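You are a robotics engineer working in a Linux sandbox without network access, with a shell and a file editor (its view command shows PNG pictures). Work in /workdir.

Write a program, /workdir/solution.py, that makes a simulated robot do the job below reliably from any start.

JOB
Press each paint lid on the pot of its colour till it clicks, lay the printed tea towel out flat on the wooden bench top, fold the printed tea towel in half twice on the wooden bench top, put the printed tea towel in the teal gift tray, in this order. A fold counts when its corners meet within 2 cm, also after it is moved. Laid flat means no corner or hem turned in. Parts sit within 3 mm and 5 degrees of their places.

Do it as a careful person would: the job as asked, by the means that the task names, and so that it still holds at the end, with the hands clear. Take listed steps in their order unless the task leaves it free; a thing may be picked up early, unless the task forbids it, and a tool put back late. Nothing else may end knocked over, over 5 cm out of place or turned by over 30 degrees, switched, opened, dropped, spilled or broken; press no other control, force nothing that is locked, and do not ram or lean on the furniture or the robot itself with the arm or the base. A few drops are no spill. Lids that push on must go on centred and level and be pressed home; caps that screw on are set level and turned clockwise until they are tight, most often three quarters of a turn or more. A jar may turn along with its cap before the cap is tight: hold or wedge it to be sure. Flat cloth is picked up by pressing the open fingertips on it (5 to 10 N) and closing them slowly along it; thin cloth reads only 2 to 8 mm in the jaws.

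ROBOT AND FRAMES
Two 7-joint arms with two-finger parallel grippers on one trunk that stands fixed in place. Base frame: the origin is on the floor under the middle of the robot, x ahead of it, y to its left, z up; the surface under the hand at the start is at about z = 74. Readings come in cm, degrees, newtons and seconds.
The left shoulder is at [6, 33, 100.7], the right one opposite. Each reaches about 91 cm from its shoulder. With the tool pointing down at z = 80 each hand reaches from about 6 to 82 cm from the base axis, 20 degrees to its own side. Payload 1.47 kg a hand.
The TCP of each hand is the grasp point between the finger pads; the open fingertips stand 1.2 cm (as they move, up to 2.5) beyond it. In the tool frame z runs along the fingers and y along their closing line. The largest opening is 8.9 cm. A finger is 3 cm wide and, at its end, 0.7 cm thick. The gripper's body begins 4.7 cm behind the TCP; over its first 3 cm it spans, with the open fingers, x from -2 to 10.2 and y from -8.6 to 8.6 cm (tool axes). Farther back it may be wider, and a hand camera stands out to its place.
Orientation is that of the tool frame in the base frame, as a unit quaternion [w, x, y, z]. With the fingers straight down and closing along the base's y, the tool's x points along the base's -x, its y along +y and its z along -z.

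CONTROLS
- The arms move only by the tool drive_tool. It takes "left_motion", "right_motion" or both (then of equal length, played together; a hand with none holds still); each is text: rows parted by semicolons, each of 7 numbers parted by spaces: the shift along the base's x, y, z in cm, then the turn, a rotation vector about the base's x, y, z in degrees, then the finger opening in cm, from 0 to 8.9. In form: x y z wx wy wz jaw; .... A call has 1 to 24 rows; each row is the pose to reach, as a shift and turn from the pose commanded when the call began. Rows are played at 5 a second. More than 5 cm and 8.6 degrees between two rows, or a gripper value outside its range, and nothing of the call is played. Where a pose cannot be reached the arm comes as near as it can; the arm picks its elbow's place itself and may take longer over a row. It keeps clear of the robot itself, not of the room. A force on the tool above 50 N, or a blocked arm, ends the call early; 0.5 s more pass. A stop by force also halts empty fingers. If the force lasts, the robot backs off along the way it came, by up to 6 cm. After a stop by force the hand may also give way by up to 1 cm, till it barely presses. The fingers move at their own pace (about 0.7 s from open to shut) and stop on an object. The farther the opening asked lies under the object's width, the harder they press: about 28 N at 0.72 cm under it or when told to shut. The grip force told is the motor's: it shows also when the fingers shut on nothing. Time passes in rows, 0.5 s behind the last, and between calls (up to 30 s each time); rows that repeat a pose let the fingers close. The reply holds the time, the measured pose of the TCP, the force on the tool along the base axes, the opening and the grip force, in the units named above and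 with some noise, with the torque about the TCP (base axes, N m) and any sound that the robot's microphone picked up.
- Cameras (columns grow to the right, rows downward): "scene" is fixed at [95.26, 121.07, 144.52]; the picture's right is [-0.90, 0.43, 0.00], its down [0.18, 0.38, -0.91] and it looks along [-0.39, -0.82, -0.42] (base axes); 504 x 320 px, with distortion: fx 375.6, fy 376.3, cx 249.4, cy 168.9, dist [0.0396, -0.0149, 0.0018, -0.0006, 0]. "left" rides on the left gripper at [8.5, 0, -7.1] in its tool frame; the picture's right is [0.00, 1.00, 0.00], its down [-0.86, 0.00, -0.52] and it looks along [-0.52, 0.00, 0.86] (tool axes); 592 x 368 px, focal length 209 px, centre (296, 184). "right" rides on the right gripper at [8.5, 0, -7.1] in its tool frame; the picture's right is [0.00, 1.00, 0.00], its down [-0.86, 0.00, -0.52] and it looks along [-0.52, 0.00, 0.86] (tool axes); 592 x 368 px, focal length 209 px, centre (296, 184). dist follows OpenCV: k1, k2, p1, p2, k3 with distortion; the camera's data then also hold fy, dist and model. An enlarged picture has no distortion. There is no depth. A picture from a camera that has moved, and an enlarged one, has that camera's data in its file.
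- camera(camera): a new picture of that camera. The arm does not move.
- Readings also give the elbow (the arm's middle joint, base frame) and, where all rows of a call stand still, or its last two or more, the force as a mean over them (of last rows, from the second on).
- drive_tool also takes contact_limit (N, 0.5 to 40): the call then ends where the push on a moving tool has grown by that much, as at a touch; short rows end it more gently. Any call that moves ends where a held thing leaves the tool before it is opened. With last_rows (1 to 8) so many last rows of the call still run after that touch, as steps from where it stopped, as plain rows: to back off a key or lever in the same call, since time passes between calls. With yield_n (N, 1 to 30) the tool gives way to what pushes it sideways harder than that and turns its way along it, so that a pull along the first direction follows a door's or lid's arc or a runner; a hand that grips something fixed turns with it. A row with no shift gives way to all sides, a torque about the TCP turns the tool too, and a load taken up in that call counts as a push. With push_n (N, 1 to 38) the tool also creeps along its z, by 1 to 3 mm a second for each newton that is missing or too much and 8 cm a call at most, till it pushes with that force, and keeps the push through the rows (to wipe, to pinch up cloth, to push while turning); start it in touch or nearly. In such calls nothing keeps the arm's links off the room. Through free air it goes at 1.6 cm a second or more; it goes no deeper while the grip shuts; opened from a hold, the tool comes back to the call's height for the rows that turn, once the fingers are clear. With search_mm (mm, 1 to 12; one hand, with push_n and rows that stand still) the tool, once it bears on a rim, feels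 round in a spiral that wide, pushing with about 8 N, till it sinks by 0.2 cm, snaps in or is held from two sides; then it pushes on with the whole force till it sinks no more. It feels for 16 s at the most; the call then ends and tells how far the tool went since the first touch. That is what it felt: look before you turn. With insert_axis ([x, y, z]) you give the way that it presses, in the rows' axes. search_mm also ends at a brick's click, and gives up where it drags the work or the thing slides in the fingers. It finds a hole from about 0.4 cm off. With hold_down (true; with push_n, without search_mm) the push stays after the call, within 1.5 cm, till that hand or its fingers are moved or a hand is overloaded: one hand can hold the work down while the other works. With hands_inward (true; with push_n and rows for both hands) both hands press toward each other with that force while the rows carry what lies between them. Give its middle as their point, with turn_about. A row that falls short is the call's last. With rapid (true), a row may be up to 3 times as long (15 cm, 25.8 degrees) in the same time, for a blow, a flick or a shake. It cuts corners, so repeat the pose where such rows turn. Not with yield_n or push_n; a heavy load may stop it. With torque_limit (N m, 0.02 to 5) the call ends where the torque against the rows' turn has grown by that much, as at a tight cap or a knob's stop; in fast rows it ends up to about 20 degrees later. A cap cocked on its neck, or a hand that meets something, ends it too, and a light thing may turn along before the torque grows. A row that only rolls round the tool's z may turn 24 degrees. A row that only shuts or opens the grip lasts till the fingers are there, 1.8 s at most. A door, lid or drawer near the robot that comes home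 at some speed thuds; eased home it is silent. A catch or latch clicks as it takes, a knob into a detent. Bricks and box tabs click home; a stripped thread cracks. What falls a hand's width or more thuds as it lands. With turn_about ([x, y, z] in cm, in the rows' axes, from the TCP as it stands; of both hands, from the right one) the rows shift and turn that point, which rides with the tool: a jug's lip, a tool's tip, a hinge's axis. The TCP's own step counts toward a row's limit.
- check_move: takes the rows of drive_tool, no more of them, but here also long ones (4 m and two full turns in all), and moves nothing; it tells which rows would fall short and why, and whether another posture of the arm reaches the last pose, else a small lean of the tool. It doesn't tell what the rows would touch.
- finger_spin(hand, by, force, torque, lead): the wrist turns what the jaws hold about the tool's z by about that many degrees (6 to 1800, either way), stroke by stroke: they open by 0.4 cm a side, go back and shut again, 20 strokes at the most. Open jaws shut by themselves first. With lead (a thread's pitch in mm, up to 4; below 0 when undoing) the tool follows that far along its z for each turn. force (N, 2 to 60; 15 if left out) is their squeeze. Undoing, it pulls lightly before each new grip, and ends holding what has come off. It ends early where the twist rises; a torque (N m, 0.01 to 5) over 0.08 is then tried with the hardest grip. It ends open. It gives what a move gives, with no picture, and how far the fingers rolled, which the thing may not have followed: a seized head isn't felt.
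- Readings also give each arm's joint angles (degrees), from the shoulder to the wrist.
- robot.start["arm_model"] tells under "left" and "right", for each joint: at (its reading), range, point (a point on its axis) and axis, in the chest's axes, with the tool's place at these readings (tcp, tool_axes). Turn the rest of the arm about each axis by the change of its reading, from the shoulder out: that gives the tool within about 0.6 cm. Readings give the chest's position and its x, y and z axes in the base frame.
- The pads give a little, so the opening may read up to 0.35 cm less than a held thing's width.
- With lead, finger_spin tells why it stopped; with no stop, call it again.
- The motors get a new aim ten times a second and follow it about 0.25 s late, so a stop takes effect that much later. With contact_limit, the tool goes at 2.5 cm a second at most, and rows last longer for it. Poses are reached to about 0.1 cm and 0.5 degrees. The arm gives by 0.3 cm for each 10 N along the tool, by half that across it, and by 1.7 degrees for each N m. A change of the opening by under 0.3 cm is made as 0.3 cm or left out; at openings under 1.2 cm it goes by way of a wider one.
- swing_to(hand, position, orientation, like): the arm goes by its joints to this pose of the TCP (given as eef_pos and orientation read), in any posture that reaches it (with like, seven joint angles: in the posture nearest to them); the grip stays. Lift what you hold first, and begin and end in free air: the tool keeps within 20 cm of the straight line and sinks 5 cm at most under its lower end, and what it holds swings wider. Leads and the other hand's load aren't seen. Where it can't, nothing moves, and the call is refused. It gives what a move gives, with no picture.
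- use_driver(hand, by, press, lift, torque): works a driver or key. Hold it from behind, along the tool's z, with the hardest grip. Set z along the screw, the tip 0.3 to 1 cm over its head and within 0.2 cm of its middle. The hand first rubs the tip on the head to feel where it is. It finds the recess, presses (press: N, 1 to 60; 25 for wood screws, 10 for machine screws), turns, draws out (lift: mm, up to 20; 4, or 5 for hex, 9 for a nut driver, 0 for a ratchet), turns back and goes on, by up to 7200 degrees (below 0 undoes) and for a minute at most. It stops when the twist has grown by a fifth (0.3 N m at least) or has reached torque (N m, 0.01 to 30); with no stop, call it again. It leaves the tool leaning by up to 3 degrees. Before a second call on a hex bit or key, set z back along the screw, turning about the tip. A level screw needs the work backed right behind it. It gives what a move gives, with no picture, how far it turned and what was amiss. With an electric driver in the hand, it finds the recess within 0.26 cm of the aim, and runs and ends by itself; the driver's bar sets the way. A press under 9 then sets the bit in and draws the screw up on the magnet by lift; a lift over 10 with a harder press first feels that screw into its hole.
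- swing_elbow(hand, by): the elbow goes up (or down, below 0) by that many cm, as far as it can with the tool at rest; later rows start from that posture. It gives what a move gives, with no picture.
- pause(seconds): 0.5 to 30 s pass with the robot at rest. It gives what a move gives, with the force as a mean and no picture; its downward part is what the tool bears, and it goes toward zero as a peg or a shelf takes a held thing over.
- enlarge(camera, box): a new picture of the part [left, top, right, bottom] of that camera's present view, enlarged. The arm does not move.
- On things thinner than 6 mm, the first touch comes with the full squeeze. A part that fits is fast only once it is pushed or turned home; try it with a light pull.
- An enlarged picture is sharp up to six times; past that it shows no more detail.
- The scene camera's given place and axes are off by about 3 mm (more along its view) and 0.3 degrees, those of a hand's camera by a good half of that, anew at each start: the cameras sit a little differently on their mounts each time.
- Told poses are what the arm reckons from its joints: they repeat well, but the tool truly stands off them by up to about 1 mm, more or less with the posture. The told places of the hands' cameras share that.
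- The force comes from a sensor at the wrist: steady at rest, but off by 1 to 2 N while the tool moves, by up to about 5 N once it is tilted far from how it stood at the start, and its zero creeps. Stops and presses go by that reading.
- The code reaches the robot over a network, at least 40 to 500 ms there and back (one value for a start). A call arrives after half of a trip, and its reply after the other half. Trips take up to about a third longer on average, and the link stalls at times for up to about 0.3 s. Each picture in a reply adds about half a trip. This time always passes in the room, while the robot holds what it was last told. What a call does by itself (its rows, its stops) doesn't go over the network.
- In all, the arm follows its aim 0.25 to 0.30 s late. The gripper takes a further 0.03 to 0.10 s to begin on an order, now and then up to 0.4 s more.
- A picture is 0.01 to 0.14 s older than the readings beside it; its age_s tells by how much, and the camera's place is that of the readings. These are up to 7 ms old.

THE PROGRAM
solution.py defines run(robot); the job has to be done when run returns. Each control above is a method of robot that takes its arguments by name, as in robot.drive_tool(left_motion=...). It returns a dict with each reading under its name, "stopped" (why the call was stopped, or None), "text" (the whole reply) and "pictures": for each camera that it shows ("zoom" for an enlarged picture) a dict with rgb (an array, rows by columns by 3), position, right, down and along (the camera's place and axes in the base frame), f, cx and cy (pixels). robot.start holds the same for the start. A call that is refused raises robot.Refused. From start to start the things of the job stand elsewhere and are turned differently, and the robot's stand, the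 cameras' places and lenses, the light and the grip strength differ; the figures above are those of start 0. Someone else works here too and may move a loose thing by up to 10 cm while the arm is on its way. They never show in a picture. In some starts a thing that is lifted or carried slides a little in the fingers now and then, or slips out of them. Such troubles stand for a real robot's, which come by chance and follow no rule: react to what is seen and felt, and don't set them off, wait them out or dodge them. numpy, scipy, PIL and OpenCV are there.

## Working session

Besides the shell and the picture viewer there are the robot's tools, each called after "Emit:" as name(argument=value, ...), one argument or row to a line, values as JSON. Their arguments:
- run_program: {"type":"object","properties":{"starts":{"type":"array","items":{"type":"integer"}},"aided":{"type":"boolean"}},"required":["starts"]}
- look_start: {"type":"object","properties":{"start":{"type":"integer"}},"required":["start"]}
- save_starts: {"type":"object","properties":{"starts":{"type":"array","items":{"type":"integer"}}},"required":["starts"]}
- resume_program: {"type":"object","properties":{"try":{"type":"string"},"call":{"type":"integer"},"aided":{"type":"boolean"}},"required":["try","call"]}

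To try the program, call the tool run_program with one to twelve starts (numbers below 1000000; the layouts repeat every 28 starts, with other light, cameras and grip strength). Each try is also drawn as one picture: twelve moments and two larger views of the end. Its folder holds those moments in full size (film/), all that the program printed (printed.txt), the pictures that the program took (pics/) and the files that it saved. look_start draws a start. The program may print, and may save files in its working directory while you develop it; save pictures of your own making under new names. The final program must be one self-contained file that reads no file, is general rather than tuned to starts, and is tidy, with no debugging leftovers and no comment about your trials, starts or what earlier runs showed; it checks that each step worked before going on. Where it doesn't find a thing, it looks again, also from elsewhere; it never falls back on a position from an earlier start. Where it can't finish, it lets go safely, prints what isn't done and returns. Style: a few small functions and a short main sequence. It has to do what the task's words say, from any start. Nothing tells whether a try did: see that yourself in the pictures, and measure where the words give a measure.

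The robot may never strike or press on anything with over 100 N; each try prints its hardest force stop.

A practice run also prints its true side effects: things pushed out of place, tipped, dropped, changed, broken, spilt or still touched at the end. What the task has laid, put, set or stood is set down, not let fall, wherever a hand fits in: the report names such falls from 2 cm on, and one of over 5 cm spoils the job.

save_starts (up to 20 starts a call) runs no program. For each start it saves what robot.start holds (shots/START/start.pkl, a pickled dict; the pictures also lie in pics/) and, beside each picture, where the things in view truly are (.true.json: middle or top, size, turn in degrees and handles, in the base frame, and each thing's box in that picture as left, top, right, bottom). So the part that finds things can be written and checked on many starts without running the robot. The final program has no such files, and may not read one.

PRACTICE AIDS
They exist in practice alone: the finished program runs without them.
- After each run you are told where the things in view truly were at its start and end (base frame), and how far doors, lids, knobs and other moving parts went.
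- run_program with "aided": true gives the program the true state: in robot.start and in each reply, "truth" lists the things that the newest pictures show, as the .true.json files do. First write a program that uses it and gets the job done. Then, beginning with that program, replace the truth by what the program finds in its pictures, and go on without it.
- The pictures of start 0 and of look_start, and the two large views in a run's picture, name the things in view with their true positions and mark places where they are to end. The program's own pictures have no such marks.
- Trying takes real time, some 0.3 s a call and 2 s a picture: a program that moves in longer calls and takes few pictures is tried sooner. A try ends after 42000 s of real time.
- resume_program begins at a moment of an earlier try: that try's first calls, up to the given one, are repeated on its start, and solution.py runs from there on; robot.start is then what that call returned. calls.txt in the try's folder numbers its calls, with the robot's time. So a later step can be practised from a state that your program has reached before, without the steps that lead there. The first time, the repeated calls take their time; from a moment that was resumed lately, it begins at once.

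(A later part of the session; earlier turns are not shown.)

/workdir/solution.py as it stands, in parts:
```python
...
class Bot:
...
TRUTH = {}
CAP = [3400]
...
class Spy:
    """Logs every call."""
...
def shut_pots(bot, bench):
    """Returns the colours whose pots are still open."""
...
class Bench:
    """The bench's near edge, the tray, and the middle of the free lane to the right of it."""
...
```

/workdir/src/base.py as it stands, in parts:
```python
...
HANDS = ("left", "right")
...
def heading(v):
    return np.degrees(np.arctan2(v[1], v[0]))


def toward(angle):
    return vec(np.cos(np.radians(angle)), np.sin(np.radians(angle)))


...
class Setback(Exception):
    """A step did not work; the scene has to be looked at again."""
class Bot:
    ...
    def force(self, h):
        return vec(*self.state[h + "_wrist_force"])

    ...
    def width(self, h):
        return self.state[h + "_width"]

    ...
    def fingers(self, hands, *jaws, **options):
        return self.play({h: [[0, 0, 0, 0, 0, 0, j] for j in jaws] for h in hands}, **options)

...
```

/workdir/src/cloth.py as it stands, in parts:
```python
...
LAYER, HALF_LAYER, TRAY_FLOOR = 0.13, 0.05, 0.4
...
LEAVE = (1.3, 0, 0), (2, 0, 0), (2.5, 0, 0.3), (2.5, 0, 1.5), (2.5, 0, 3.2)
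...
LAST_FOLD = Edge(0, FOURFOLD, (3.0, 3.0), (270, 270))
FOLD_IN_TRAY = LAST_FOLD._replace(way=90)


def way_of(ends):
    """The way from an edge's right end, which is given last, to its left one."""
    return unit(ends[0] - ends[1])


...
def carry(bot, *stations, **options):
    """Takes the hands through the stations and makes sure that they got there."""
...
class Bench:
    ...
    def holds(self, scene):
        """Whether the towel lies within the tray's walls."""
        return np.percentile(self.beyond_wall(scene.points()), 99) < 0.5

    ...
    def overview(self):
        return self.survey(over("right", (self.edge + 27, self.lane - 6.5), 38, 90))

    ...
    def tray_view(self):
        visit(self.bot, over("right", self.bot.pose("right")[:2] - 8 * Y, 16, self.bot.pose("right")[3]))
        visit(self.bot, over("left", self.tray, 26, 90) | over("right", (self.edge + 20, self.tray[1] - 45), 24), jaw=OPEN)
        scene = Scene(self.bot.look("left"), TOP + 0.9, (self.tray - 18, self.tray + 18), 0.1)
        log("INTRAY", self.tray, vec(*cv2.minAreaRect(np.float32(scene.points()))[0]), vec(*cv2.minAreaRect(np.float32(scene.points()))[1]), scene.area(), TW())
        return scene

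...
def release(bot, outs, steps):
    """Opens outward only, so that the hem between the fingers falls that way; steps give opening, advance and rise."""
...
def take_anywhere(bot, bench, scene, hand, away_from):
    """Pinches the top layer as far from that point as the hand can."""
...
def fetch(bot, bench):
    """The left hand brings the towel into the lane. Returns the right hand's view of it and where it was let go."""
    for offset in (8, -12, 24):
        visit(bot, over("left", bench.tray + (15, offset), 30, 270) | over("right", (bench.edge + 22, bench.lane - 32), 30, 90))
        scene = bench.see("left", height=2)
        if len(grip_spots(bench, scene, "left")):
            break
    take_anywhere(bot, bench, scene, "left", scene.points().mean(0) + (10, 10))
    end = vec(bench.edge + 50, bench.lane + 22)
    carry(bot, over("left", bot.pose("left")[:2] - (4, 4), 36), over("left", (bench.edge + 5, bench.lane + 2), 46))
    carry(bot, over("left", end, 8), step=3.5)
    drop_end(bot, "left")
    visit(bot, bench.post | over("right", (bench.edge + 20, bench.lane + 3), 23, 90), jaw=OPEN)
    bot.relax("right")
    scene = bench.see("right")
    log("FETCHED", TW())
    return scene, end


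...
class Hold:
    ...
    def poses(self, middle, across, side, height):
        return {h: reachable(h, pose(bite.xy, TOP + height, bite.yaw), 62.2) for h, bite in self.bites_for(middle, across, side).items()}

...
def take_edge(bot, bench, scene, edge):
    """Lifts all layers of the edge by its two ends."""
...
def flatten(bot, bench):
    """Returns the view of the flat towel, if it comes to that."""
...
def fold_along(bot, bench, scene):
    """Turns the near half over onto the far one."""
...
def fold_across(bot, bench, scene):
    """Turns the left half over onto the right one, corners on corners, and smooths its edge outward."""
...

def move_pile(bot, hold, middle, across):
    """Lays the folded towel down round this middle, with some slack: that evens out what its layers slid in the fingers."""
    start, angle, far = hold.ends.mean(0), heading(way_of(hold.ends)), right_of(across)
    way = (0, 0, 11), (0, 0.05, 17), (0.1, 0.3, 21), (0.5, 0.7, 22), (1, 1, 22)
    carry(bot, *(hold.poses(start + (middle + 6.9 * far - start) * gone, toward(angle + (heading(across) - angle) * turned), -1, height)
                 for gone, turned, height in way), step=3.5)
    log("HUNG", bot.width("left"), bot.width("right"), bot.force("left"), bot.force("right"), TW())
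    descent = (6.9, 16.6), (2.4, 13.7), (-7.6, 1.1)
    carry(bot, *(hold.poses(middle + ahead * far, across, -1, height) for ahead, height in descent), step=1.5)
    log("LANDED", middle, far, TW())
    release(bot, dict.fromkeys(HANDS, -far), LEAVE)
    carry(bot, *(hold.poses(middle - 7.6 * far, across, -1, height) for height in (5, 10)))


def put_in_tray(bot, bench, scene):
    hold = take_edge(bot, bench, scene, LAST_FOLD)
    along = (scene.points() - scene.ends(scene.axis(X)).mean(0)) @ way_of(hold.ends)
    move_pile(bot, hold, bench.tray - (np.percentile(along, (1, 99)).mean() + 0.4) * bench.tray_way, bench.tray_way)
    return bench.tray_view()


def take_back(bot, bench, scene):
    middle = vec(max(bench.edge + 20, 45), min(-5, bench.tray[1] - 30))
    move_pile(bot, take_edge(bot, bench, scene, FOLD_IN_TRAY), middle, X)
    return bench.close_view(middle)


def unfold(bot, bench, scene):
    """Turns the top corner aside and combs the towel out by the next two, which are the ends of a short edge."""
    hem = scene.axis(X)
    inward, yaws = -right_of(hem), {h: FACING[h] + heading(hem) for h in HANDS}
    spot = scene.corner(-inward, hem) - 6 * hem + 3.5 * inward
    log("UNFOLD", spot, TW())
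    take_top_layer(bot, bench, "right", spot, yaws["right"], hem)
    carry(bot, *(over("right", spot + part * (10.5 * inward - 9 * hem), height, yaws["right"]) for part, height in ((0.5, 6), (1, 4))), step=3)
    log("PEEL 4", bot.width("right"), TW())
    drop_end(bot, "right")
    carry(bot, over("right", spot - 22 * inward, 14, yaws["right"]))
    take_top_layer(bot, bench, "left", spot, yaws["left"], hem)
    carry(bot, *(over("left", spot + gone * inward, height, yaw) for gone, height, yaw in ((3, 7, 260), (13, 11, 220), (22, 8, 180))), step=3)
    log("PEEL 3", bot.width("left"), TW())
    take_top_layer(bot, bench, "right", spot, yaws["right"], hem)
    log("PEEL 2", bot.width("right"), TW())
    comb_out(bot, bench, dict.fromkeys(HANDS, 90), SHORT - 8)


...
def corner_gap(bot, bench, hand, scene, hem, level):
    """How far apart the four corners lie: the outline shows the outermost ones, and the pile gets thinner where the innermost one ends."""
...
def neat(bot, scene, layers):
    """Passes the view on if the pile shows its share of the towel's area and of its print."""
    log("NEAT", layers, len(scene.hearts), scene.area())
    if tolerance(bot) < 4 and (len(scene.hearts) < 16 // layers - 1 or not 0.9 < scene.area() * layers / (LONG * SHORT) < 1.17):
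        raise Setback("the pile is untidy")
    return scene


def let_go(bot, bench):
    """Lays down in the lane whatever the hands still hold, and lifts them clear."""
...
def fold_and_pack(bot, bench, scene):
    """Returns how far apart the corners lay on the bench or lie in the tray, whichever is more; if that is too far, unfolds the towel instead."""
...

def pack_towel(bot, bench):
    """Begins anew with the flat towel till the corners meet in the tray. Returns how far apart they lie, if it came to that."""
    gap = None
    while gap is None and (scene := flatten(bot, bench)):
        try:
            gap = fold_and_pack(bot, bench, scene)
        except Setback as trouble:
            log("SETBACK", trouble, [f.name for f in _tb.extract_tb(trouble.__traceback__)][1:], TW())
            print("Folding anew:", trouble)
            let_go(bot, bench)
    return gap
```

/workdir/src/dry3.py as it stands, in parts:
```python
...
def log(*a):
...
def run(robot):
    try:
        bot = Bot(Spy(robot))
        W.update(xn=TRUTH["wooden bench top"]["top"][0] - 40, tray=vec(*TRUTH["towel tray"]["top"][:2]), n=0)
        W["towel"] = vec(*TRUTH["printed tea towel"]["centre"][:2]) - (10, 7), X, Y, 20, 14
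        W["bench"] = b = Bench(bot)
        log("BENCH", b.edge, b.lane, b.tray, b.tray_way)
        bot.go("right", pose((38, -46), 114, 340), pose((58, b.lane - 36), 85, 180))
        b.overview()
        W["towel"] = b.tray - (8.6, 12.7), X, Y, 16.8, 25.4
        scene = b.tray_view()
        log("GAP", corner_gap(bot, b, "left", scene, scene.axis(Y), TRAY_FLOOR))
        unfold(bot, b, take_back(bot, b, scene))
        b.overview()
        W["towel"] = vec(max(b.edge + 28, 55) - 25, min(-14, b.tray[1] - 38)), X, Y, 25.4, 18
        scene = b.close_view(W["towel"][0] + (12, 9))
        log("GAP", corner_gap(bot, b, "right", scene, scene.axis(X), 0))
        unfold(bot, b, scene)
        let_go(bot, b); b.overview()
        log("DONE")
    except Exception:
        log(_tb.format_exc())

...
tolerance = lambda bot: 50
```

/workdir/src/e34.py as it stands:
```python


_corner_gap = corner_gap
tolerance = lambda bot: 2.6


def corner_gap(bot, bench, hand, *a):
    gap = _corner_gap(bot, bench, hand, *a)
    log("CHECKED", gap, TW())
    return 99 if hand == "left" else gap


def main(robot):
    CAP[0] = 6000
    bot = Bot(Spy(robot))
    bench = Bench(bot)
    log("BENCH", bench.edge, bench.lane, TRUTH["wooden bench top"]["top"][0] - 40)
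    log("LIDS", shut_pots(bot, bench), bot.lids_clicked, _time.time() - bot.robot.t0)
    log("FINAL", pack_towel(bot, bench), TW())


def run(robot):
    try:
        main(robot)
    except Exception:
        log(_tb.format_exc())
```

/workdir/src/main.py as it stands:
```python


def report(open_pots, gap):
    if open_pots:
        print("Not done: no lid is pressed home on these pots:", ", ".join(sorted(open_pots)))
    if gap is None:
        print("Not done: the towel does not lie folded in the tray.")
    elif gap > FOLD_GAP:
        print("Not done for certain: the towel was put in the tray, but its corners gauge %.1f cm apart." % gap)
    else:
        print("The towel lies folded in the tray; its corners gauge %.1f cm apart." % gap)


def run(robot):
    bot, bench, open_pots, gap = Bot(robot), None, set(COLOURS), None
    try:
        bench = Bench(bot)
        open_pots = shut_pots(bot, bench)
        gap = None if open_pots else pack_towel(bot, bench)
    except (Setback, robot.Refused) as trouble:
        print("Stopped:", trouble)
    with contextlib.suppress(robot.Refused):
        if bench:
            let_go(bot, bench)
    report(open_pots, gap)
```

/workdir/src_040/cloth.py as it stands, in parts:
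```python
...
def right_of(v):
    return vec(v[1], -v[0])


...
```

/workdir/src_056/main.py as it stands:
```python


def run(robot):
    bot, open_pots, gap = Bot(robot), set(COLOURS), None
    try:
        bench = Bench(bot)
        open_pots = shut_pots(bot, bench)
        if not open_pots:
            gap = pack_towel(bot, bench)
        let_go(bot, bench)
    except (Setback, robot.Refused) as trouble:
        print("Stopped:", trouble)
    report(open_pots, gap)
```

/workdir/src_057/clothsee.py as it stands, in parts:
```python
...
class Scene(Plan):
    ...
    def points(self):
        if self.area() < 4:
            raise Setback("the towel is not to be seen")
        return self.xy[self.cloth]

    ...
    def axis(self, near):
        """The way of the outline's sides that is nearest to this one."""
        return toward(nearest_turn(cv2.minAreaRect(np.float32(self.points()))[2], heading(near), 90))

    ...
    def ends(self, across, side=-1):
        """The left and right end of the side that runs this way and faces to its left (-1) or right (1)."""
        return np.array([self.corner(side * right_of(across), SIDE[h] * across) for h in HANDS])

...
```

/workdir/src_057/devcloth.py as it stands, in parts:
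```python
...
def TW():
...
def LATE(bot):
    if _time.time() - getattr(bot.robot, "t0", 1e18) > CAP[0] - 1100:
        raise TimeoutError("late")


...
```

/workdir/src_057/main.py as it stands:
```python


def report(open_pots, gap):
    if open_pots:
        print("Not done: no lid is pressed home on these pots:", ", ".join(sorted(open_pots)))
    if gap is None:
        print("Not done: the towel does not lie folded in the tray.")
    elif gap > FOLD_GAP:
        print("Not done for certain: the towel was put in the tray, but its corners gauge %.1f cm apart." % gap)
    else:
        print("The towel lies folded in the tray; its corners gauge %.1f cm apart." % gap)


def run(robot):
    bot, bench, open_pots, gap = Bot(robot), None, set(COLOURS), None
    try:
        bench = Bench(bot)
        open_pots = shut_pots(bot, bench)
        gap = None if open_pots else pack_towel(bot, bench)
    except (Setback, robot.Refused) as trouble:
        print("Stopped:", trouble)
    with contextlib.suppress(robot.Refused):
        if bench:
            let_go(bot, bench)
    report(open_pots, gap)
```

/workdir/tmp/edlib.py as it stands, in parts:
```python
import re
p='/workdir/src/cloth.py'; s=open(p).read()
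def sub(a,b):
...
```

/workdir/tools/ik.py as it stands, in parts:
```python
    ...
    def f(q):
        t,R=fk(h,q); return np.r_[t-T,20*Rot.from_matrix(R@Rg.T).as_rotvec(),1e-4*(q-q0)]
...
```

```bash
cd /workdir && cat src/e33.py; grep -h -E "^(INTRAY|VARIANT|LAND)" runs/058_start*/log.txt | cut -c1-220 | head -60
```

```text
tolerance = lambda bot: 9.0
LAND = {"A": ((9.5, 18), (5.2, 13.7)), "B": ((7.35, 18), (4.85, 13.0)), "C": ((5.2, 18), (5.2, 14.4), (2.5, 12.3)),
        "D": ((9.7, 18), (9.7, 16.6), (5.2, 13.7)), "E": ((6.2, 18), (6.2, 15.6), (3.6, 13.4), (2.6, 12.4))}


def spread_now():
    c = np.array(TRUTH["printed tea towel"]["own_corners"])
    return np.ptp(c[:, 0])


def put_in_tray(bot, bench, scene):
    hold, middle = hang_over_tray(bot, bench, scene)
    across, far = bench.tray_way, right_of(bench.tray_way)
    at = lambda g, h: hold.poses(middle + (g - hold.depth) * far, across, -1, h)
    log("AXES", middle, far)

    def sample(tag, g):
        bot.look("left")
        log("LAND", tag, g, bot.pose("left")[:3], bot.width("left"), bot.width("right"), TW())
    order = list("ABCDE")
    np.random.default_rng(START + int(_time.time())).shuffle(order)
    for k in order:
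        carry(bot, at(*LAND[k][0]), step=2)
        sample(k + "h", LAND[k][0][0])
        carry(bot, *(at(*p) for p in LAND[k][1:]), at(-4, 1.1), step=1.5)
        sample(k, -4)
        for g in (-5, -6, -7, -8):
            carry(bot, at(g, 1.1), step=0.6)
            sample(k, g)
        carry(bot, at(-6, 6), at(4, 17), at(6, 19), step=3)
    k = order[0]
    carry(bot, at(*LAND[k][0]), step=2)
    sample(k + "h2", LAND[k][0][0])
    carry(bot, *(at(*p) for p in LAND[k][1:]), at(-4, 1.1), step=1.5)
    sample(k + "2", -4)
    for g in (-5, -6, -7):
        c = np.array(TRUTH["printed tea towel"]["own_corners"])
        if spread_now() < 1.0:
            break
        before = spread_now()
        carry(bot, at(g, 1.1), step=0.6)
        sample(k + "2", g)
        if spread_now() > before + 0.15:
            break
    here = {h: bot.pose(h) for h in HANDS}
    release(bot, dict.fromkeys(HANDS, -far), LEAVE)
    carry(bot, *({h: raised(p, z) for h, p in here.items()} for z in (4, 9)))
    return bench.tray_view()


def fold_and_pack(bot, bench, scene):
    scene = neat(bot, fold_along(bot, bench, scene), 2)
    scene = neat(bot, fold_across(bot, bench, scene), 4)
    log("JUDGE", TW())
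    c = np.array(TRUTH["printed tea towel"]["own_corners"])[:, :2]
    if norm(c[:, None] - c).max() > 4.5:
        raise Setback("gross")
    corner_below(bot, bench, "right", scene.corner(right_of(scene.axis(X)), scene.axis(X)), np.array([right_of(scene.axis(X)), scene.axis(X)]), 0, 180)
    scene = neat(bot, put_in_tray(bot, bench, scene), 4)
    return corner_gap(bot, bench, "left", scene, scene.axis(Y), TRAY_FLOOR)


def LATE(bot):
    if _time.time() - bot.robot.t0 > CAP[0] - 1200:
        raise TimeoutError("late")


def main(robot):
    CAP[0] = 5500
    bot = Bot(Spy(robot))
    bench = Bench(bot)
    log("BENCH", bench.edge, bench.lane, TRUTH["wooden bench top"]["top"][0] - 40)
    log("LIDS", shut_pots(bot, bench), bot.lids_clicked, _time.time() - bot.robot.t0)
    for attempt in range(8):
        log("FINAL", pack_towel(bot, bench), TW())


def run(robot):
    try:
        main(robot)
    except Exception:
        log(_tb.format_exc())
LAND Ch 5.2 [45.23, 39.6, 91.95] 0.4 0.36 TW (45.5 41.1 2.0) (47.0 42.9 5.0) (46.1 41.9 4.5) (45.8 40.0 2.9) xy 3.1 xyz 3.8 open 0.06 top 21.0
LAND C -4 [36.38, 39.45, 75.32] 0.4 0.36 TW (43.9 41.4 0.5) (45.2 43.2 1.1) (44.2 42.0 0.6) (44.5 39.9 0.6) xy 3.4 xyz 3.4 open 0.19 top 4.5
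LAND C -5 [35.28, 39.49, 75.25] 0.4 0.36 TW (42.8 41.7 0.5) (44.0 43.6 1.0) (43.0 42.3 0.6) (43.5 40.3 0.6) xy 3.3 xyz 3.4 open 0.2 top 4.4
LAND C -6 [34.27, 39.46, 75.22] 0.4 0.36 TW (41.8 41.8 0.5) (43.0 43.6 1.0) (42.0 42.4 0.6) (42.5 40.3 0.6) xy 3.3 xyz 3.4 open 0.2 top 4.4
LAND C -7 [33.25, 39.41, 75.18] 0.4 0.36 TW (40.8 41.7 0.5) (42.0 43.6 1.0) (41.0 42.3 0.6) (41.5 40.3 0.6) xy 3.3 xyz 3.4 open 0.2 top 4.4
LAND C -8 [32.13, 39.37, 75.19] 0.4 0.36 TW (39.6 41.7 0.5) (40.8 43.6 1.1) (39.8 42.4 0.6) (40.4 40.3 0.6) xy 3.3 xyz 3.4 open 0.2 top 4.4
LAND Dh 9.7 [49.79, 39.66, 91.97] 0.4 0.36 TW (49.8 41.2 2.4) (51.3 43.5 5.5) (50.5 42.2 4.7) (50.1 40.1 3.0) xy 3.6 xyz 4.4 open 0.07 top 21.1
LAND D -4 [36.18, 39.5, 75.23] 0.4 0.36 TW (47.7 41.5 0.5) (48.0 43.8 1.2) (47.8 42.7 0.5) (48.1 40.1 0.7) xy 3.7 xyz 3.7 open 0.22 top 4.4
LAND D -5 [35.27, 39.5, 75.15] 0.4 0.36 TW (46.8 41.6 0.5) (47.1 43.8 1.2) (46.9 42.8 0.6) (47.3 40.3 0.8) xy 3.5 xyz 3.5 open 0.22 top 4.3
LAND D -6 [34.14, 39.41, 75.15] 0.4 0.36 TW (45.6 41.6 0.5) (45.9 43.8 1.2) (45.7 42.8 0.6) (46.1 40.3 0.8) xy 3.5 xyz 3.5 open 0.22 top 4.3
LAND D -7 [33.15, 39.43, 75.13] 0.4 0.36 TW (44.6 41.6 0.5) (45.0 43.8 1.2) (44.8 42.8 0.6) (45.1 40.3 0.8) xy 3.5 xyz 3.5 open 0.22 top 4.3
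LAND D -8 [32.19, 39.39, 75.11] 0.4 0.36 TW (43.7 41.6 0.5) (44.0 43.8 1.2) (43.8 42.7 0.6) (44.2 40.2 0.8) xy 3.6 xyz 3.6 open 0.22 top 4.3
LAND Bh 7.35 [47.5, 39.65, 91.95] 0.4 0.36 TW (45.3 41.0 2.5) (47.9 43.4 5.2) (47.1 42.2 4.6) (46.7 40.0 2.9) xy 3.6 xyz 4.5 open 0.06 top 21.1
LAND B -4 [36.2, 39.47, 75.3] 0.4 0.36 TW (46.8 41.3 0.5) (46.6 43.5 1.3) (46.8 42.5 0.6) (47.3 40.1 0.9) xy 3.5 xyz 3.5 open 0.21 top 4.7
LAND B -5 [35.2, 39.41, 75.16] 0.4 0.36 TW (45.9 41.7 0.5) (45.5 43.9 1.3) (45.8 42.8 0.6) (46.4 40.4 0.9) xy 3.6 xyz 3.6 open 0.21 top 4.2
LAND B -6 [34.14, 39.43, 75.15] 0.4 0.36 TW (44.8 41.9 0.5) (44.4 44.0 1.3) (44.7 42.9 0.7) (45.3 40.6 0.9) xy 3.5 xyz 3.5 open 0.21 top 4.2
LAND B -7 [33.25, 39.48, 75.14] 0.4 0.36 TW (43.9 41.9 0.5) (43.6 44.0 1.3) (43.8 42.9 0.7) (44.5 40.6 1.0) xy 3.5 xyz 3.5 open 0.21 top 4.2
LAND B -8 [32.1, 39.4, 75.13] 0.4 0.36 TW (42.7 42.0 0.5) (42.3 44.1 1.4) (42.6 43.0 0.7) (43.3 40.8 1.0) xy 3.4 xyz 3.5 open 0.21 top 4.2
LAND Ah 9.5 [49.55, 39.68, 91.97] 0.4 0.36 TW (50.0 41.2 2.7) (51.2 43.6 5.4) (50.7 42.4 4.6) (50.2 40.2 3.0) xy 3.5 xyz 4.3 open 0.06 top 21.0
LAND A -4 [36.24, 39.46, 75.39] 0.4 0.36 TW (46.1 41.5 0.5) (46.8 43.7 1.3) (46.9 42.6 0.5) (47.2 40.3 0.6) xy 3.4 xyz 3.5 open 0.21 top 4.5
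LAND A -5 [35.28, 39.47, 75.12] 0.4 0.36 TW (45.3 41.8 0.5) (46.0 43.9 1.2) (45.9 42.9 0.5) (46.3 40.6 0.6) xy 3.3 xyz 3.4 open 0.22 top 4.3
LAND A -6 [34.16, 39.44, 75.11] 0.4 0.36 TW (44.1 42.0 0.5) (44.8 44.0 1.2) (44.8 43.0 0.5) (45.2 40.9 0.6) xy 3.1 xyz 3.2 open 0.21 top 4.4
LAND A -7 [33.09, 39.41, 75.09] 0.4 0.36 TW (43.1 42.0 0.5) (43.7 44.0 1.2) (43.7 43.0 0.5) (44.1 40.9 0.7) xy 3.1 xyz 3.2 open 0.21 top 4.4
LAND A -8 [32.15, 39.4, 75.1] 0.4 0.36 TW (42.1 42.1 0.5) (42.8 44.1 1.2) (42.7 43.0 0.5) (43.2 40.9 0.7) xy 3.2 xyz 3.3 open 0.21 top 4.3
LAND Eh 6.2 [46.32, 39.65, 92.02] 0.4 0.36 TW (45.3 41.0 2.6) (47.3 43.4 5.3) (46.7 42.2 4.6) (46.2 40.2 3.0) xy 3.4 xyz 4.1 open 0.06 top 20.9
LAND E -4 [36.59, 39.5, 75.86] 0.4 0.36 TW (45.2 41.2 0.5) (45.3 43.5 1.2) (45.0 42.2 0.5) (45.8 40.3 0.8) xy 3.2 xyz 3.3 open 0.19 top 4.9
LAND E -5 [35.43, 39.43, 75.15] 0.4 0.36 TW (45.1 41.2 0.5) (45.2 43.4 1.3) (44.9 42.2 0.5) (45.6 40.2 0.8) xy 3.2 xyz 3.3 open 0.19 top 4.5
LAND E -6 [34.1, 39.46, 75.17] 0.4 0.36 TW (43.8 41.4 0.5) (43.9 43.6 1.3) (43.5 42.4 0.5) (44.3 40.4 0.8) xy 3.2 xyz 3.3 open 0.2 top 4.4
LAND E -7 [33.31, 39.42, 75.14] 0.4 0.36 TW (43.0 41.3 0.5) (43.1 43.5 1.3) (42.8 42.3 0.5) (43.5 40.3 0.8) xy 3.2 xyz 3.3 open 0.19 top 4.4
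LAND E -8 [32.08, 39.41, 75.16] 0.4 0.36 TW (41.8 41.3 0.5) (41.9 43.5 1.3) (41.5 42.3 0.5) (42.3 40.3 0.8) xy 3.2 xyz 3.3 open 0.2 top 4.4
LAND Ch2 5.2 [45.33, 39.62, 92.03] 0.4 0.36 TW (45.2 41.1 2.5) (47.6 43.4 5.6) (47.1 42.2 4.8) (46.0 41.2 5.4) xy 3.3 xyz 4.5 open 0.07 top 21.1
LAND C2 -4 [36.17, 39.41, 75.29] 0.4 0.36 TW (44.1 41.1 0.5) (46.0 43.4 1.3) (45.8 42.1 0.6) (44.7 41.3 0.6) xy 3.0 xyz 3.1 open 0.2 top 4.6
LAND C2 -5 [35.36, 39.43, 75.2] 0.4 0.36 TW (43.6 41.3 0.5) (45.6 43.4 1.1) (45.4 42.1 0.5) (44.2 41.2 0.5) xy 2.9 xyz 3.0 open 0.2 top 4.3
LAND C2 -6 [34.23, 39.45, 75.16] 0.4 0.36 TW (42.4 41.7 0.5) (44.4 43.8 1.2) (44.3 42.5 0.5) (43.1 41.6 0.5) xy 2.9 xyz 3.0 open 0.21 top 4.2
LAND C2 -7 [33.13, 39.47, 75.19] 0.4 0.36 TW (41.3 41.9 0.5) (43.3 44.0 1.2) (43.1 42.8 0.5) (41.9 41.8 0.5) xy 2.9 xyz 3.0 open 0.21 top 4.3
INTRAY [40.26, 30.74] [37.37, 30.56] [17.28, 26.91] 414.65 TW (40.7 42.0 0.5) (42.7 44.2 1.2) (42.5 43.0 0.5) (41.3 41.9 0.5) xy 3.0 xyz 3.1 open 0.23 top 3.7
LAND Eh 6.2 [42.7, 25.73, 92.06] 0.4 0.47 TW (44.4 27.5 1.8) (43.7 27.7 2.0) (43.7 27.7 1.7) (45.3 26.1 3.8) xy 2.3 xyz 3.1 open 0.06 top 19.9
LAND E -4 [32.86, 25.73, 75.4] 0.4 0.5 TW (43.4 27.8 1.7) (42.6 27.8 0.7) (42.3 28.1 0.7) (43.6 25.9 2.4) xy 2.6 xyz 3.1 open 0.2 top 4.0
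LAND E -5 [31.92, 25.86, 75.36] 0.4 0.58 TW (42.4 28.1 1.8) (41.7 28.1 0.7) (41.4 28.4 0.8) (42.6 26.2 2.6) xy 2.5 xyz 3.1 open 0.2 top 3.8
LAND E -6 [30.74, 25.89, 75.28] 0.4 0.58 TW (41.2 28.2 1.8) (40.5 28.2 0.7) (40.2 28.5 0.8) (41.4 26.3 2.6) xy 2.5 xyz 3.1 open 0.2 top 3.8
LAND E -7 [29.63, 25.85, 75.26] 0.4 0.58 TW (40.1 28.2 1.8) (39.4 28.2 0.7) (39.1 28.5 0.8) (40.3 26.3 2.6) xy 2.5 xyz 3.1 open 0.2 top 3.8
LAND E -8 [28.8, 25.92, 75.25] 0.4 0.58 TW (39.2 28.2 1.8) (38.6 28.2 0.7) (38.3 28.5 0.8) (39.5 26.3 2.6) xy 2.5 xyz 3.1 open 0.2 top 3.5
LAND Bh 7.35 [43.92, 25.79, 92.07] 0.4 0.47 TW (44.4 27.3 1.8) (43.9 27.4 1.8) (44.0 27.6 2.0) (45.3 26.3 3.8) xy 1.8 xyz 2.7 open 0.06 top 19.7
LAND B -4 [32.84, 25.95, 75.44] 0.4 0.5 TW (44.1 27.3 1.7) (44.2 27.2 1.4) (44.0 27.7 1.5) (42.7 26.2 2.1) xy 2.0 xyz 2.1 open 0.19 top 3.7
LAND B -5 [31.72, 25.84, 75.15] 0.4 0.58 TW (43.3 27.2 1.8) (43.4 27.1 1.6) (43.2 27.5 1.7) (42.0 26.1 1.9) xy 1.8 xyz 1.9 open 0.2 top 3.7
LAND B -6 [30.53, 25.91, 75.1] 0.4 0.61 TW (43.1 26.9 1.7) (43.4 26.7 1.4) (43.2 27.2 1.5) (41.7 25.9 2.1) xy 2.0 xyz 2.1 open 0.2 top 3.6
LAND B -7 [29.59, 25.95, 75.09] 0.4 0.61 TW (42.4 26.9 1.6) (42.7 26.7 1.3) (42.5 27.2 1.4) (40.9 25.9 2.1) xy 2.1 xyz 2.2 open 0.2 top 3.6
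LAND B -8 [28.5, 25.99, 75.07] 0.4 0.65 TW (41.3 27.0 1.6) (41.6 26.8 1.3) (41.5 27.3 1.4) (39.9 26.0 2.1) xy 2.1 xyz 2.2 open 0.2 top 3.6
LAND Ch 5.2 [41.79, 25.83, 92.05] 0.4 0.47 TW (43.0 27.0 1.8) (42.7 27.6 1.9) (42.7 27.7 2.1) (44.3 26.1 4.2) xy 2.3 xyz 3.2 open 0.06 top 19.8
LAND C -4 [32.98, 25.95, 75.66] 0.4 0.5 TW (42.2 27.4 1.4) (41.7 27.6 0.7) (41.3 28.0 0.8) (42.1 26.3 2.5) xy 1.9 xyz 2.5 open 0.19 top 4.0
LAND C -5 [31.86, 25.83, 75.32] 0.4 0.5 TW (42.0 27.3 1.4) (41.4 27.5 0.7) (41.1 27.9 0.8) (41.8 26.2 2.6) xy 1.8 xyz 2.6 open 0.19 top 3.7
LAND C -6 [30.6, 25.86, 75.16] 0.4 0.58 TW (41.2 27.0 1.4) (40.6 27.2 0.7) (40.3 27.6 0.8) (40.8 25.9 2.6) xy 1.8 xyz 2.5 open 0.2 top 3.4
LAND C -7 [29.69, 25.89, 75.12] 0.4 0.58 TW (40.5 26.8 1.4) (39.9 27.0 0.7) (39.6 27.5 0.8) (40.1 25.7 2.6) xy 1.9 xyz 2.6 open 0.2 top 3.4
LAND C -8 [28.53, 25.9, 75.11] 0.4 0.58 TW (39.3 26.9 1.4) (38.8 27.1 0.7) (38.5 27.5 0.8) (38.9 25.8 2.6) xy 1.7 xyz 2.5 open 0.19 top 3.3
LAND Ah 9.5 [46.08, 25.76, 92.05] 0.4 0.47 TW (47.3 26.9 1.9) (47.2 27.4 1.9) (47.2 27.6 2.1) (49.2 26.0 4.4) xy 2.6 xyz 3.5 open 0.07 top 19.8
LAND A -4 [32.51, 25.89, 75.25] 0.4 0.47 TW (45.7 26.9 1.6) (45.4 27.3 1.0) (45.3 27.8 0.8) (44.7 26.0 2.8) xy 1.9 xyz 2.8 open 0.22 top 3.7
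LAND A -5 [31.79, 25.88, 75.13] 0.4 0.58 TW (45.2 27.1 1.5) (44.8 27.4 0.9) (44.8 27.9 0.8) (44.2 26.1 2.7) xy 1.9 xyz 2.7 open 0.22 top 3.7
LAND A -6 [30.49, 25.94, 75.13] 0.4 0.58 TW (43.9 27.2 1.5) (43.5 27.6 0.9) (43.5 28.0 0.8) (42.9 26.3 2.8) xy 1.8 xyz 2.7 open 0.22 top 3.7
LAND A -7 [29.61, 25.98, 75.1] 0.4 0.58 TW (43.0 27.2 1.5) (42.7 27.6 0.9) (42.6 28.0 0.8) (42.0 26.3 2.8) xy 1.8 xyz 2.7 open 0.22 top 3.7
LAND A -8 [28.56, 25.93, 75.11] 0.4 0.58 TW (41.9 27.2 1.5) (41.6 27.6 0.9) (41.5 28.0 0.8) (41.0 26.3 2.8) xy 1.8 xyz 2.7 open 0.22 top 3.7
```

```bash
cd /workdir && for d in runs/058_start*; do awk '/^AXES/{ax=$0} /^LAND [A-E]2 /{last=$2" "$3" "$4} /^INTRAY/{print substr(FILENAME,6,12), last, "|", $2,$3,$4,$5,$6,$7,$8}' $d/log.txt; done; grep -h -E "^LAND D -5" runs/058_start*/log.txt | cut -c1-150 | head -14; grep -h AXES runs/058_start*/log.txt | head -14
```

```text
058_start672 C2 -7 [33.13, | [40.26, 30.74] [37.37, 30.56] [17.28, 26.91] 414.65
058_start681 E2 -4 [31.26, | [35.2, 19.6] [35.17, 19.42] [25.81, 18.23] 414.37
058_start681 E2 -7 [28.31, | [35.3, 19.6] [31.62, 19.2] [27.43, 17.44] 428.92
058_start682 E2 -5 [29.49, | [34.6, 39.1] [34.7, 37.86] [16.72, 25.08] 371.12
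058_start690 E2 -5 [42.56, | [46.42, 12.89] [45.38, 12.8] [26.44, 16.55] 401.76
058_start692 A2 -7 [27.46, | [34.15, 30.23] [30.81, 29.42] [26.11, 17.36] 418.73
058_start695 D2 -7 [39.02, | [46.44, 36.66] [44.94, 36.18] [19.04, 27.27] 416.95
058_start697 E2 -6 [38.58, | [44.78, 37.48] [44.13, 37.16] [26.82, 17.62] 418.56
LAND D -5 [35.27, 39.5, 75.15] 0.4 0.36 TW (46.8 41.6 0.5) (47.1 43.8 1.2) (46.9 42.8 0.6) (47.3 40.3 0.8) xy 3.5 xyz 3.5 open 0.22 top 4.3
LAND D -5 [31.52, 25.9, 75.13] 0.4 0.5 TW (45.6 27.2 1.5) (44.7 28.0 0.9) (44.6 28.4 0.8) (44.3 26.3 3.0) xy 2.1 xyz 3.1 open 0.23 top 3.7
LAND D -5 [30.48, 29.11, 75.28] 0.29 0.2 TW (42.4 30.2 0.5) (41.2 31.7 0.7) (43.7 31.0 0.9) (43.2 30.2 0.7) xy 2.6 xyz 2.6 open 0.23 top 3.6
LAND D -5 [30.37, 29.07, 75.14] 0.36 0.4 TW (42.2 30.2 0.5) (43.1 29.6 1.1) (44.1 29.8 0.6) (42.8 31.0 1.2) xy 1.9 xyz 1.9 open 0.23 top 3.9
LAND D -5 [29.66, 47.57, 75.11] 0.29 0.32 TW (41.5 47.7 0.5) (42.5 48.3 0.7) (43.1 30.0 1.4) (44.2 30.2 0.5) xy 18.3 xyz 18.3 open 0.19 top 4.7
LAND D -5 [29.79, 48.9, 75.19] 0.4 0.96 TW (41.8 52.1 2.0) (42.6 46.9 0.8) (42.0 49.5 3.3) (42.2 50.3 0.9) xy 5.3 xyz 5.4 open 0.23 top 3.8
LAND D -5 [42.36, 23.22, 75.24] 0.4 1.15 TW (56.0 21.4 0.6) (54.8 21.9 1.6) (54.5 23.3 2.6) (53.3 24.6 1.0) xy 4.2 xyz 4.2 open 0.22 top 3.6
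LAND D -5 [29.4, 39.62, 75.18] 0.45 0.49 TW (42.3 40.7 0.6) (42.5 40.7 2.5) (43.6 40.1 0.9) (43.3 40.3 0.9) xy 1.4 xyz 2.0 open 0.22 top 3.3
LAND D -5 [41.11, 46.02, 75.18] 0.48 0.36 TW (55.1 48.9 1.0) (51.8 47.9 0.5) (52.3 48.8 0.7) (53.1 48.8 0.5) xy 3.4 xyz 3.5 open 0.23 top 4.8
LAND D -5 [39.72, 47.1, 75.21] 0.4 0.47 TW (51.6 48.0 0.5) (52.1 48.9 1.3) (53.8 48.3 1.4) (53.1 48.2 0.9) xy 2.2 xyz 2.4 open 0.22 top 4.1
AXES [40.26, 30.5] [1.0, 0.02]
AXES [36.32, 15.96] [1.0, -0.02]
AXES [35.2, 19.45] [1.0, -0.0]
AXES [35.3, 19.42] [1.0, -0.0]
AXES [34.6, 38.36] [1.0, -0.0]
AXES [34.7, 39.03] [1.0, -0.0]
AXES [46.39, 12.53] [1.0, -0.08]
AXES [34.14, 29.8] [1.0, -0.02]
AXES [46.46, 36.19] [1.0, 0.05]
AXES [44.79, 37.41] [1.0, 0.03]
```

```bash
cd /workdir && python - <<'EOF'
p='/workdir/src/cloth.py'
s=open(p).read()
a=s.index('def move_pile'); b=s.index('def unfold')
s=s[:a]+'''def put_in_tray(bot, bench, scene):
    """Lays the folded towel down with some slack: that evens out what its layers slid in the fingers."""
    hold, across, far = take_edge(bot, bench, scene, LAST_FOLD), bench.tray_way, right_of(bench.tray_way)
    along = (scene.points() - scene.ends(scene.axis(X)).mean(0)) @ way_of(hold.ends)
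    middle = bench.tray - (np.percentile(along, (1, 99)).mean() + 0.4) * across
    start, angle = hold.ends.mean(0), heading(way_of(hold.ends))
    way = (0, 0, 11), (0, 0.05, 17), (0.1, 0.3, 21), (0.5, 0.7, 22), (1, 1, 22)
    carry(bot, *(hold.poses(start + (middle + 6.9 * far - start) * gone, toward(angle + (heading(across) - angle) * turned), -1, height)
                 for gone, turned, height in way), step=3.5)
    log("HUNG", bot.width("left"), bot.width("right"), bot.force("left"), bot.force("right"), TW())
    descent = (6.9, 16.6), (2.4, 13.7), (-7.6, 1.1)
    carry(bot, *(hold.poses(middle + ahead * far, across, -1, height) for ahead, height in descent), step=1.5)
    log("LANDED", middle, far, TW())
    release(bot, dict.fromkeys(HANDS, -far), LEAVE)
    carry(bot, *(hold.poses(middle - 7.6 * far, across, -1, height) for height in (5, 10)))
    return bench.tray_view()


'''+s[b:]
s=s.replace("FOLD_IN_TRAY = LAST_FOLD._replace(way=90)\n","")
a=s.index('def fold_and_pack'); b=s.index('def pack_towel')
s=s[:a]+'''def fold_and_pack(bot, bench, scene):
    """Returns how far apart the corners lay on the bench or lie in the tray, whichever is more."""
    scene = neat(bot, fold_along(bot, bench, scene), 2)
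    scene = neat(bot, fold_across(bot, bench, scene), 4)
    log("JUDGE", TW())
    gap = corner_gap(bot, bench, "right", scene, scene.axis(X), 0)
    if gap > tolerance(bot):
        unfold(bot, bench, scene)
        raise Setback("the corners lay about %.1f cm apart on the bench" % gap)
    log("JUDGED", TW())
    scene = neat(bot, put_in_tray(bot, bench, scene), 4)
    gap = max(gap, corner_gap(bot, bench, "left", scene, scene.axis(Y), TRAY_FLOOR) if bench.holds(scene) else 10)
    if gap > tolerance(bot):
        raise Setback("the corners lie about %.1f cm apart in the tray" % gap)
    return gap


def pack_towel(bot, bench):
    """Begins anew with the flat towel till the corners meet in the tray. Returns how far apart they lie, if it came to that."""
    while scene := flatten(bot, bench):
        try:
            return fold_and_pack(bot, bench, scene)
        except Setback as trouble:
            log("SETBACK", trouble, [f.name for f in _tb.extract_tb(trouble.__traceback__)][1:], TW())
            print("Folding anew:", trouble)
            let_go(bot, bench)
'''
s=s.replace('''    take_anywhere(bot, bench, scene, "left", scene.points().mean(0) + (10, 10))
''','''    take_anywhere(bot, bench, scene, "left", scene.points().mean(0) + (-10 if bench.holds(scene) else 10))
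''')
open(p,'w').write(s)
p='/workdir/src/dry3.py'
s=open(p).read()
s=s.replace("        unfold(bot, b, take_back(bot, b, scene))\n","        let_go(bot, b); b.overview()\n        fetch(bot, b)\n")
open(p,'w').write(s)
EOF
sh tools/mk.sh dry3; for k in 0 1 2 5 7 10 18 23; do echo == $k; python tmp/t7.py $k 2>&1 | grep -E "WARN|DONE|Error|Setback|File|SETBACK" | cut -c1-170 | head -12; done
```

```text
== 0
DONE
== 1
DONE
== 2
DONE
== 5
DONE
== 7
DONE
== 10
DONE
== 18
DONE
== 23
DONE
```

```bash
cd /workdir && cat src/main.py > src/e34.py && cat >> src/e34.py <<'EOF'


_corner_gap, _run = corner_gap, run


def logged_gap(bot, bench, hand, *a):
    gap = _corner_gap(bot, bench, hand, *a)
    log("CHECKED", gap, TW())
    return 99 if hand == "left" else gap


def main(robot):
    globals().update(corner_gap=logged_gap, tolerance=lambda bot: 2.05)
    CAP[0] = 5900
    bot = Bot(Spy(robot))
    bench = Bench(bot)
    log("BENCH", bench.edge, bench.lane, TRUTH["wooden bench top"]["top"][0] - 40)
    log("LIDS", shut_pots(bot, bench), bot.lids_clicked, _time.time() - bot.robot.t0)
    log("FINAL", pack_towel(bot, bench), TW())


def run(robot):
    if "truth" not in robot.start:
        return _run(robot)
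    try:
        main(robot)
    except Exception:
        log(_tb.format_exc())
EOF
sh tools/mk.sh dry; for k in 0 1 7 18; do echo == $k; python tmp/t7.py $k 2>&1 | grep -E "WARN|DONE|Error|Setback|File|SETBACK|^GAP" | cut -c1-170 | head -12; done; sed -i 's/CAP\[0\] - 1100/CAP[0] - 700/' src/devcloth.py; sh tools/mk.sh e34; python -c "exec(open('solution.py').read())"; cp -r src src_059
```

```text
== 0
GAP 3
DONE
== 1
GAP 3
DONE
== 7
GAP 3
DONE
== 18
GAP 3
DONE
```

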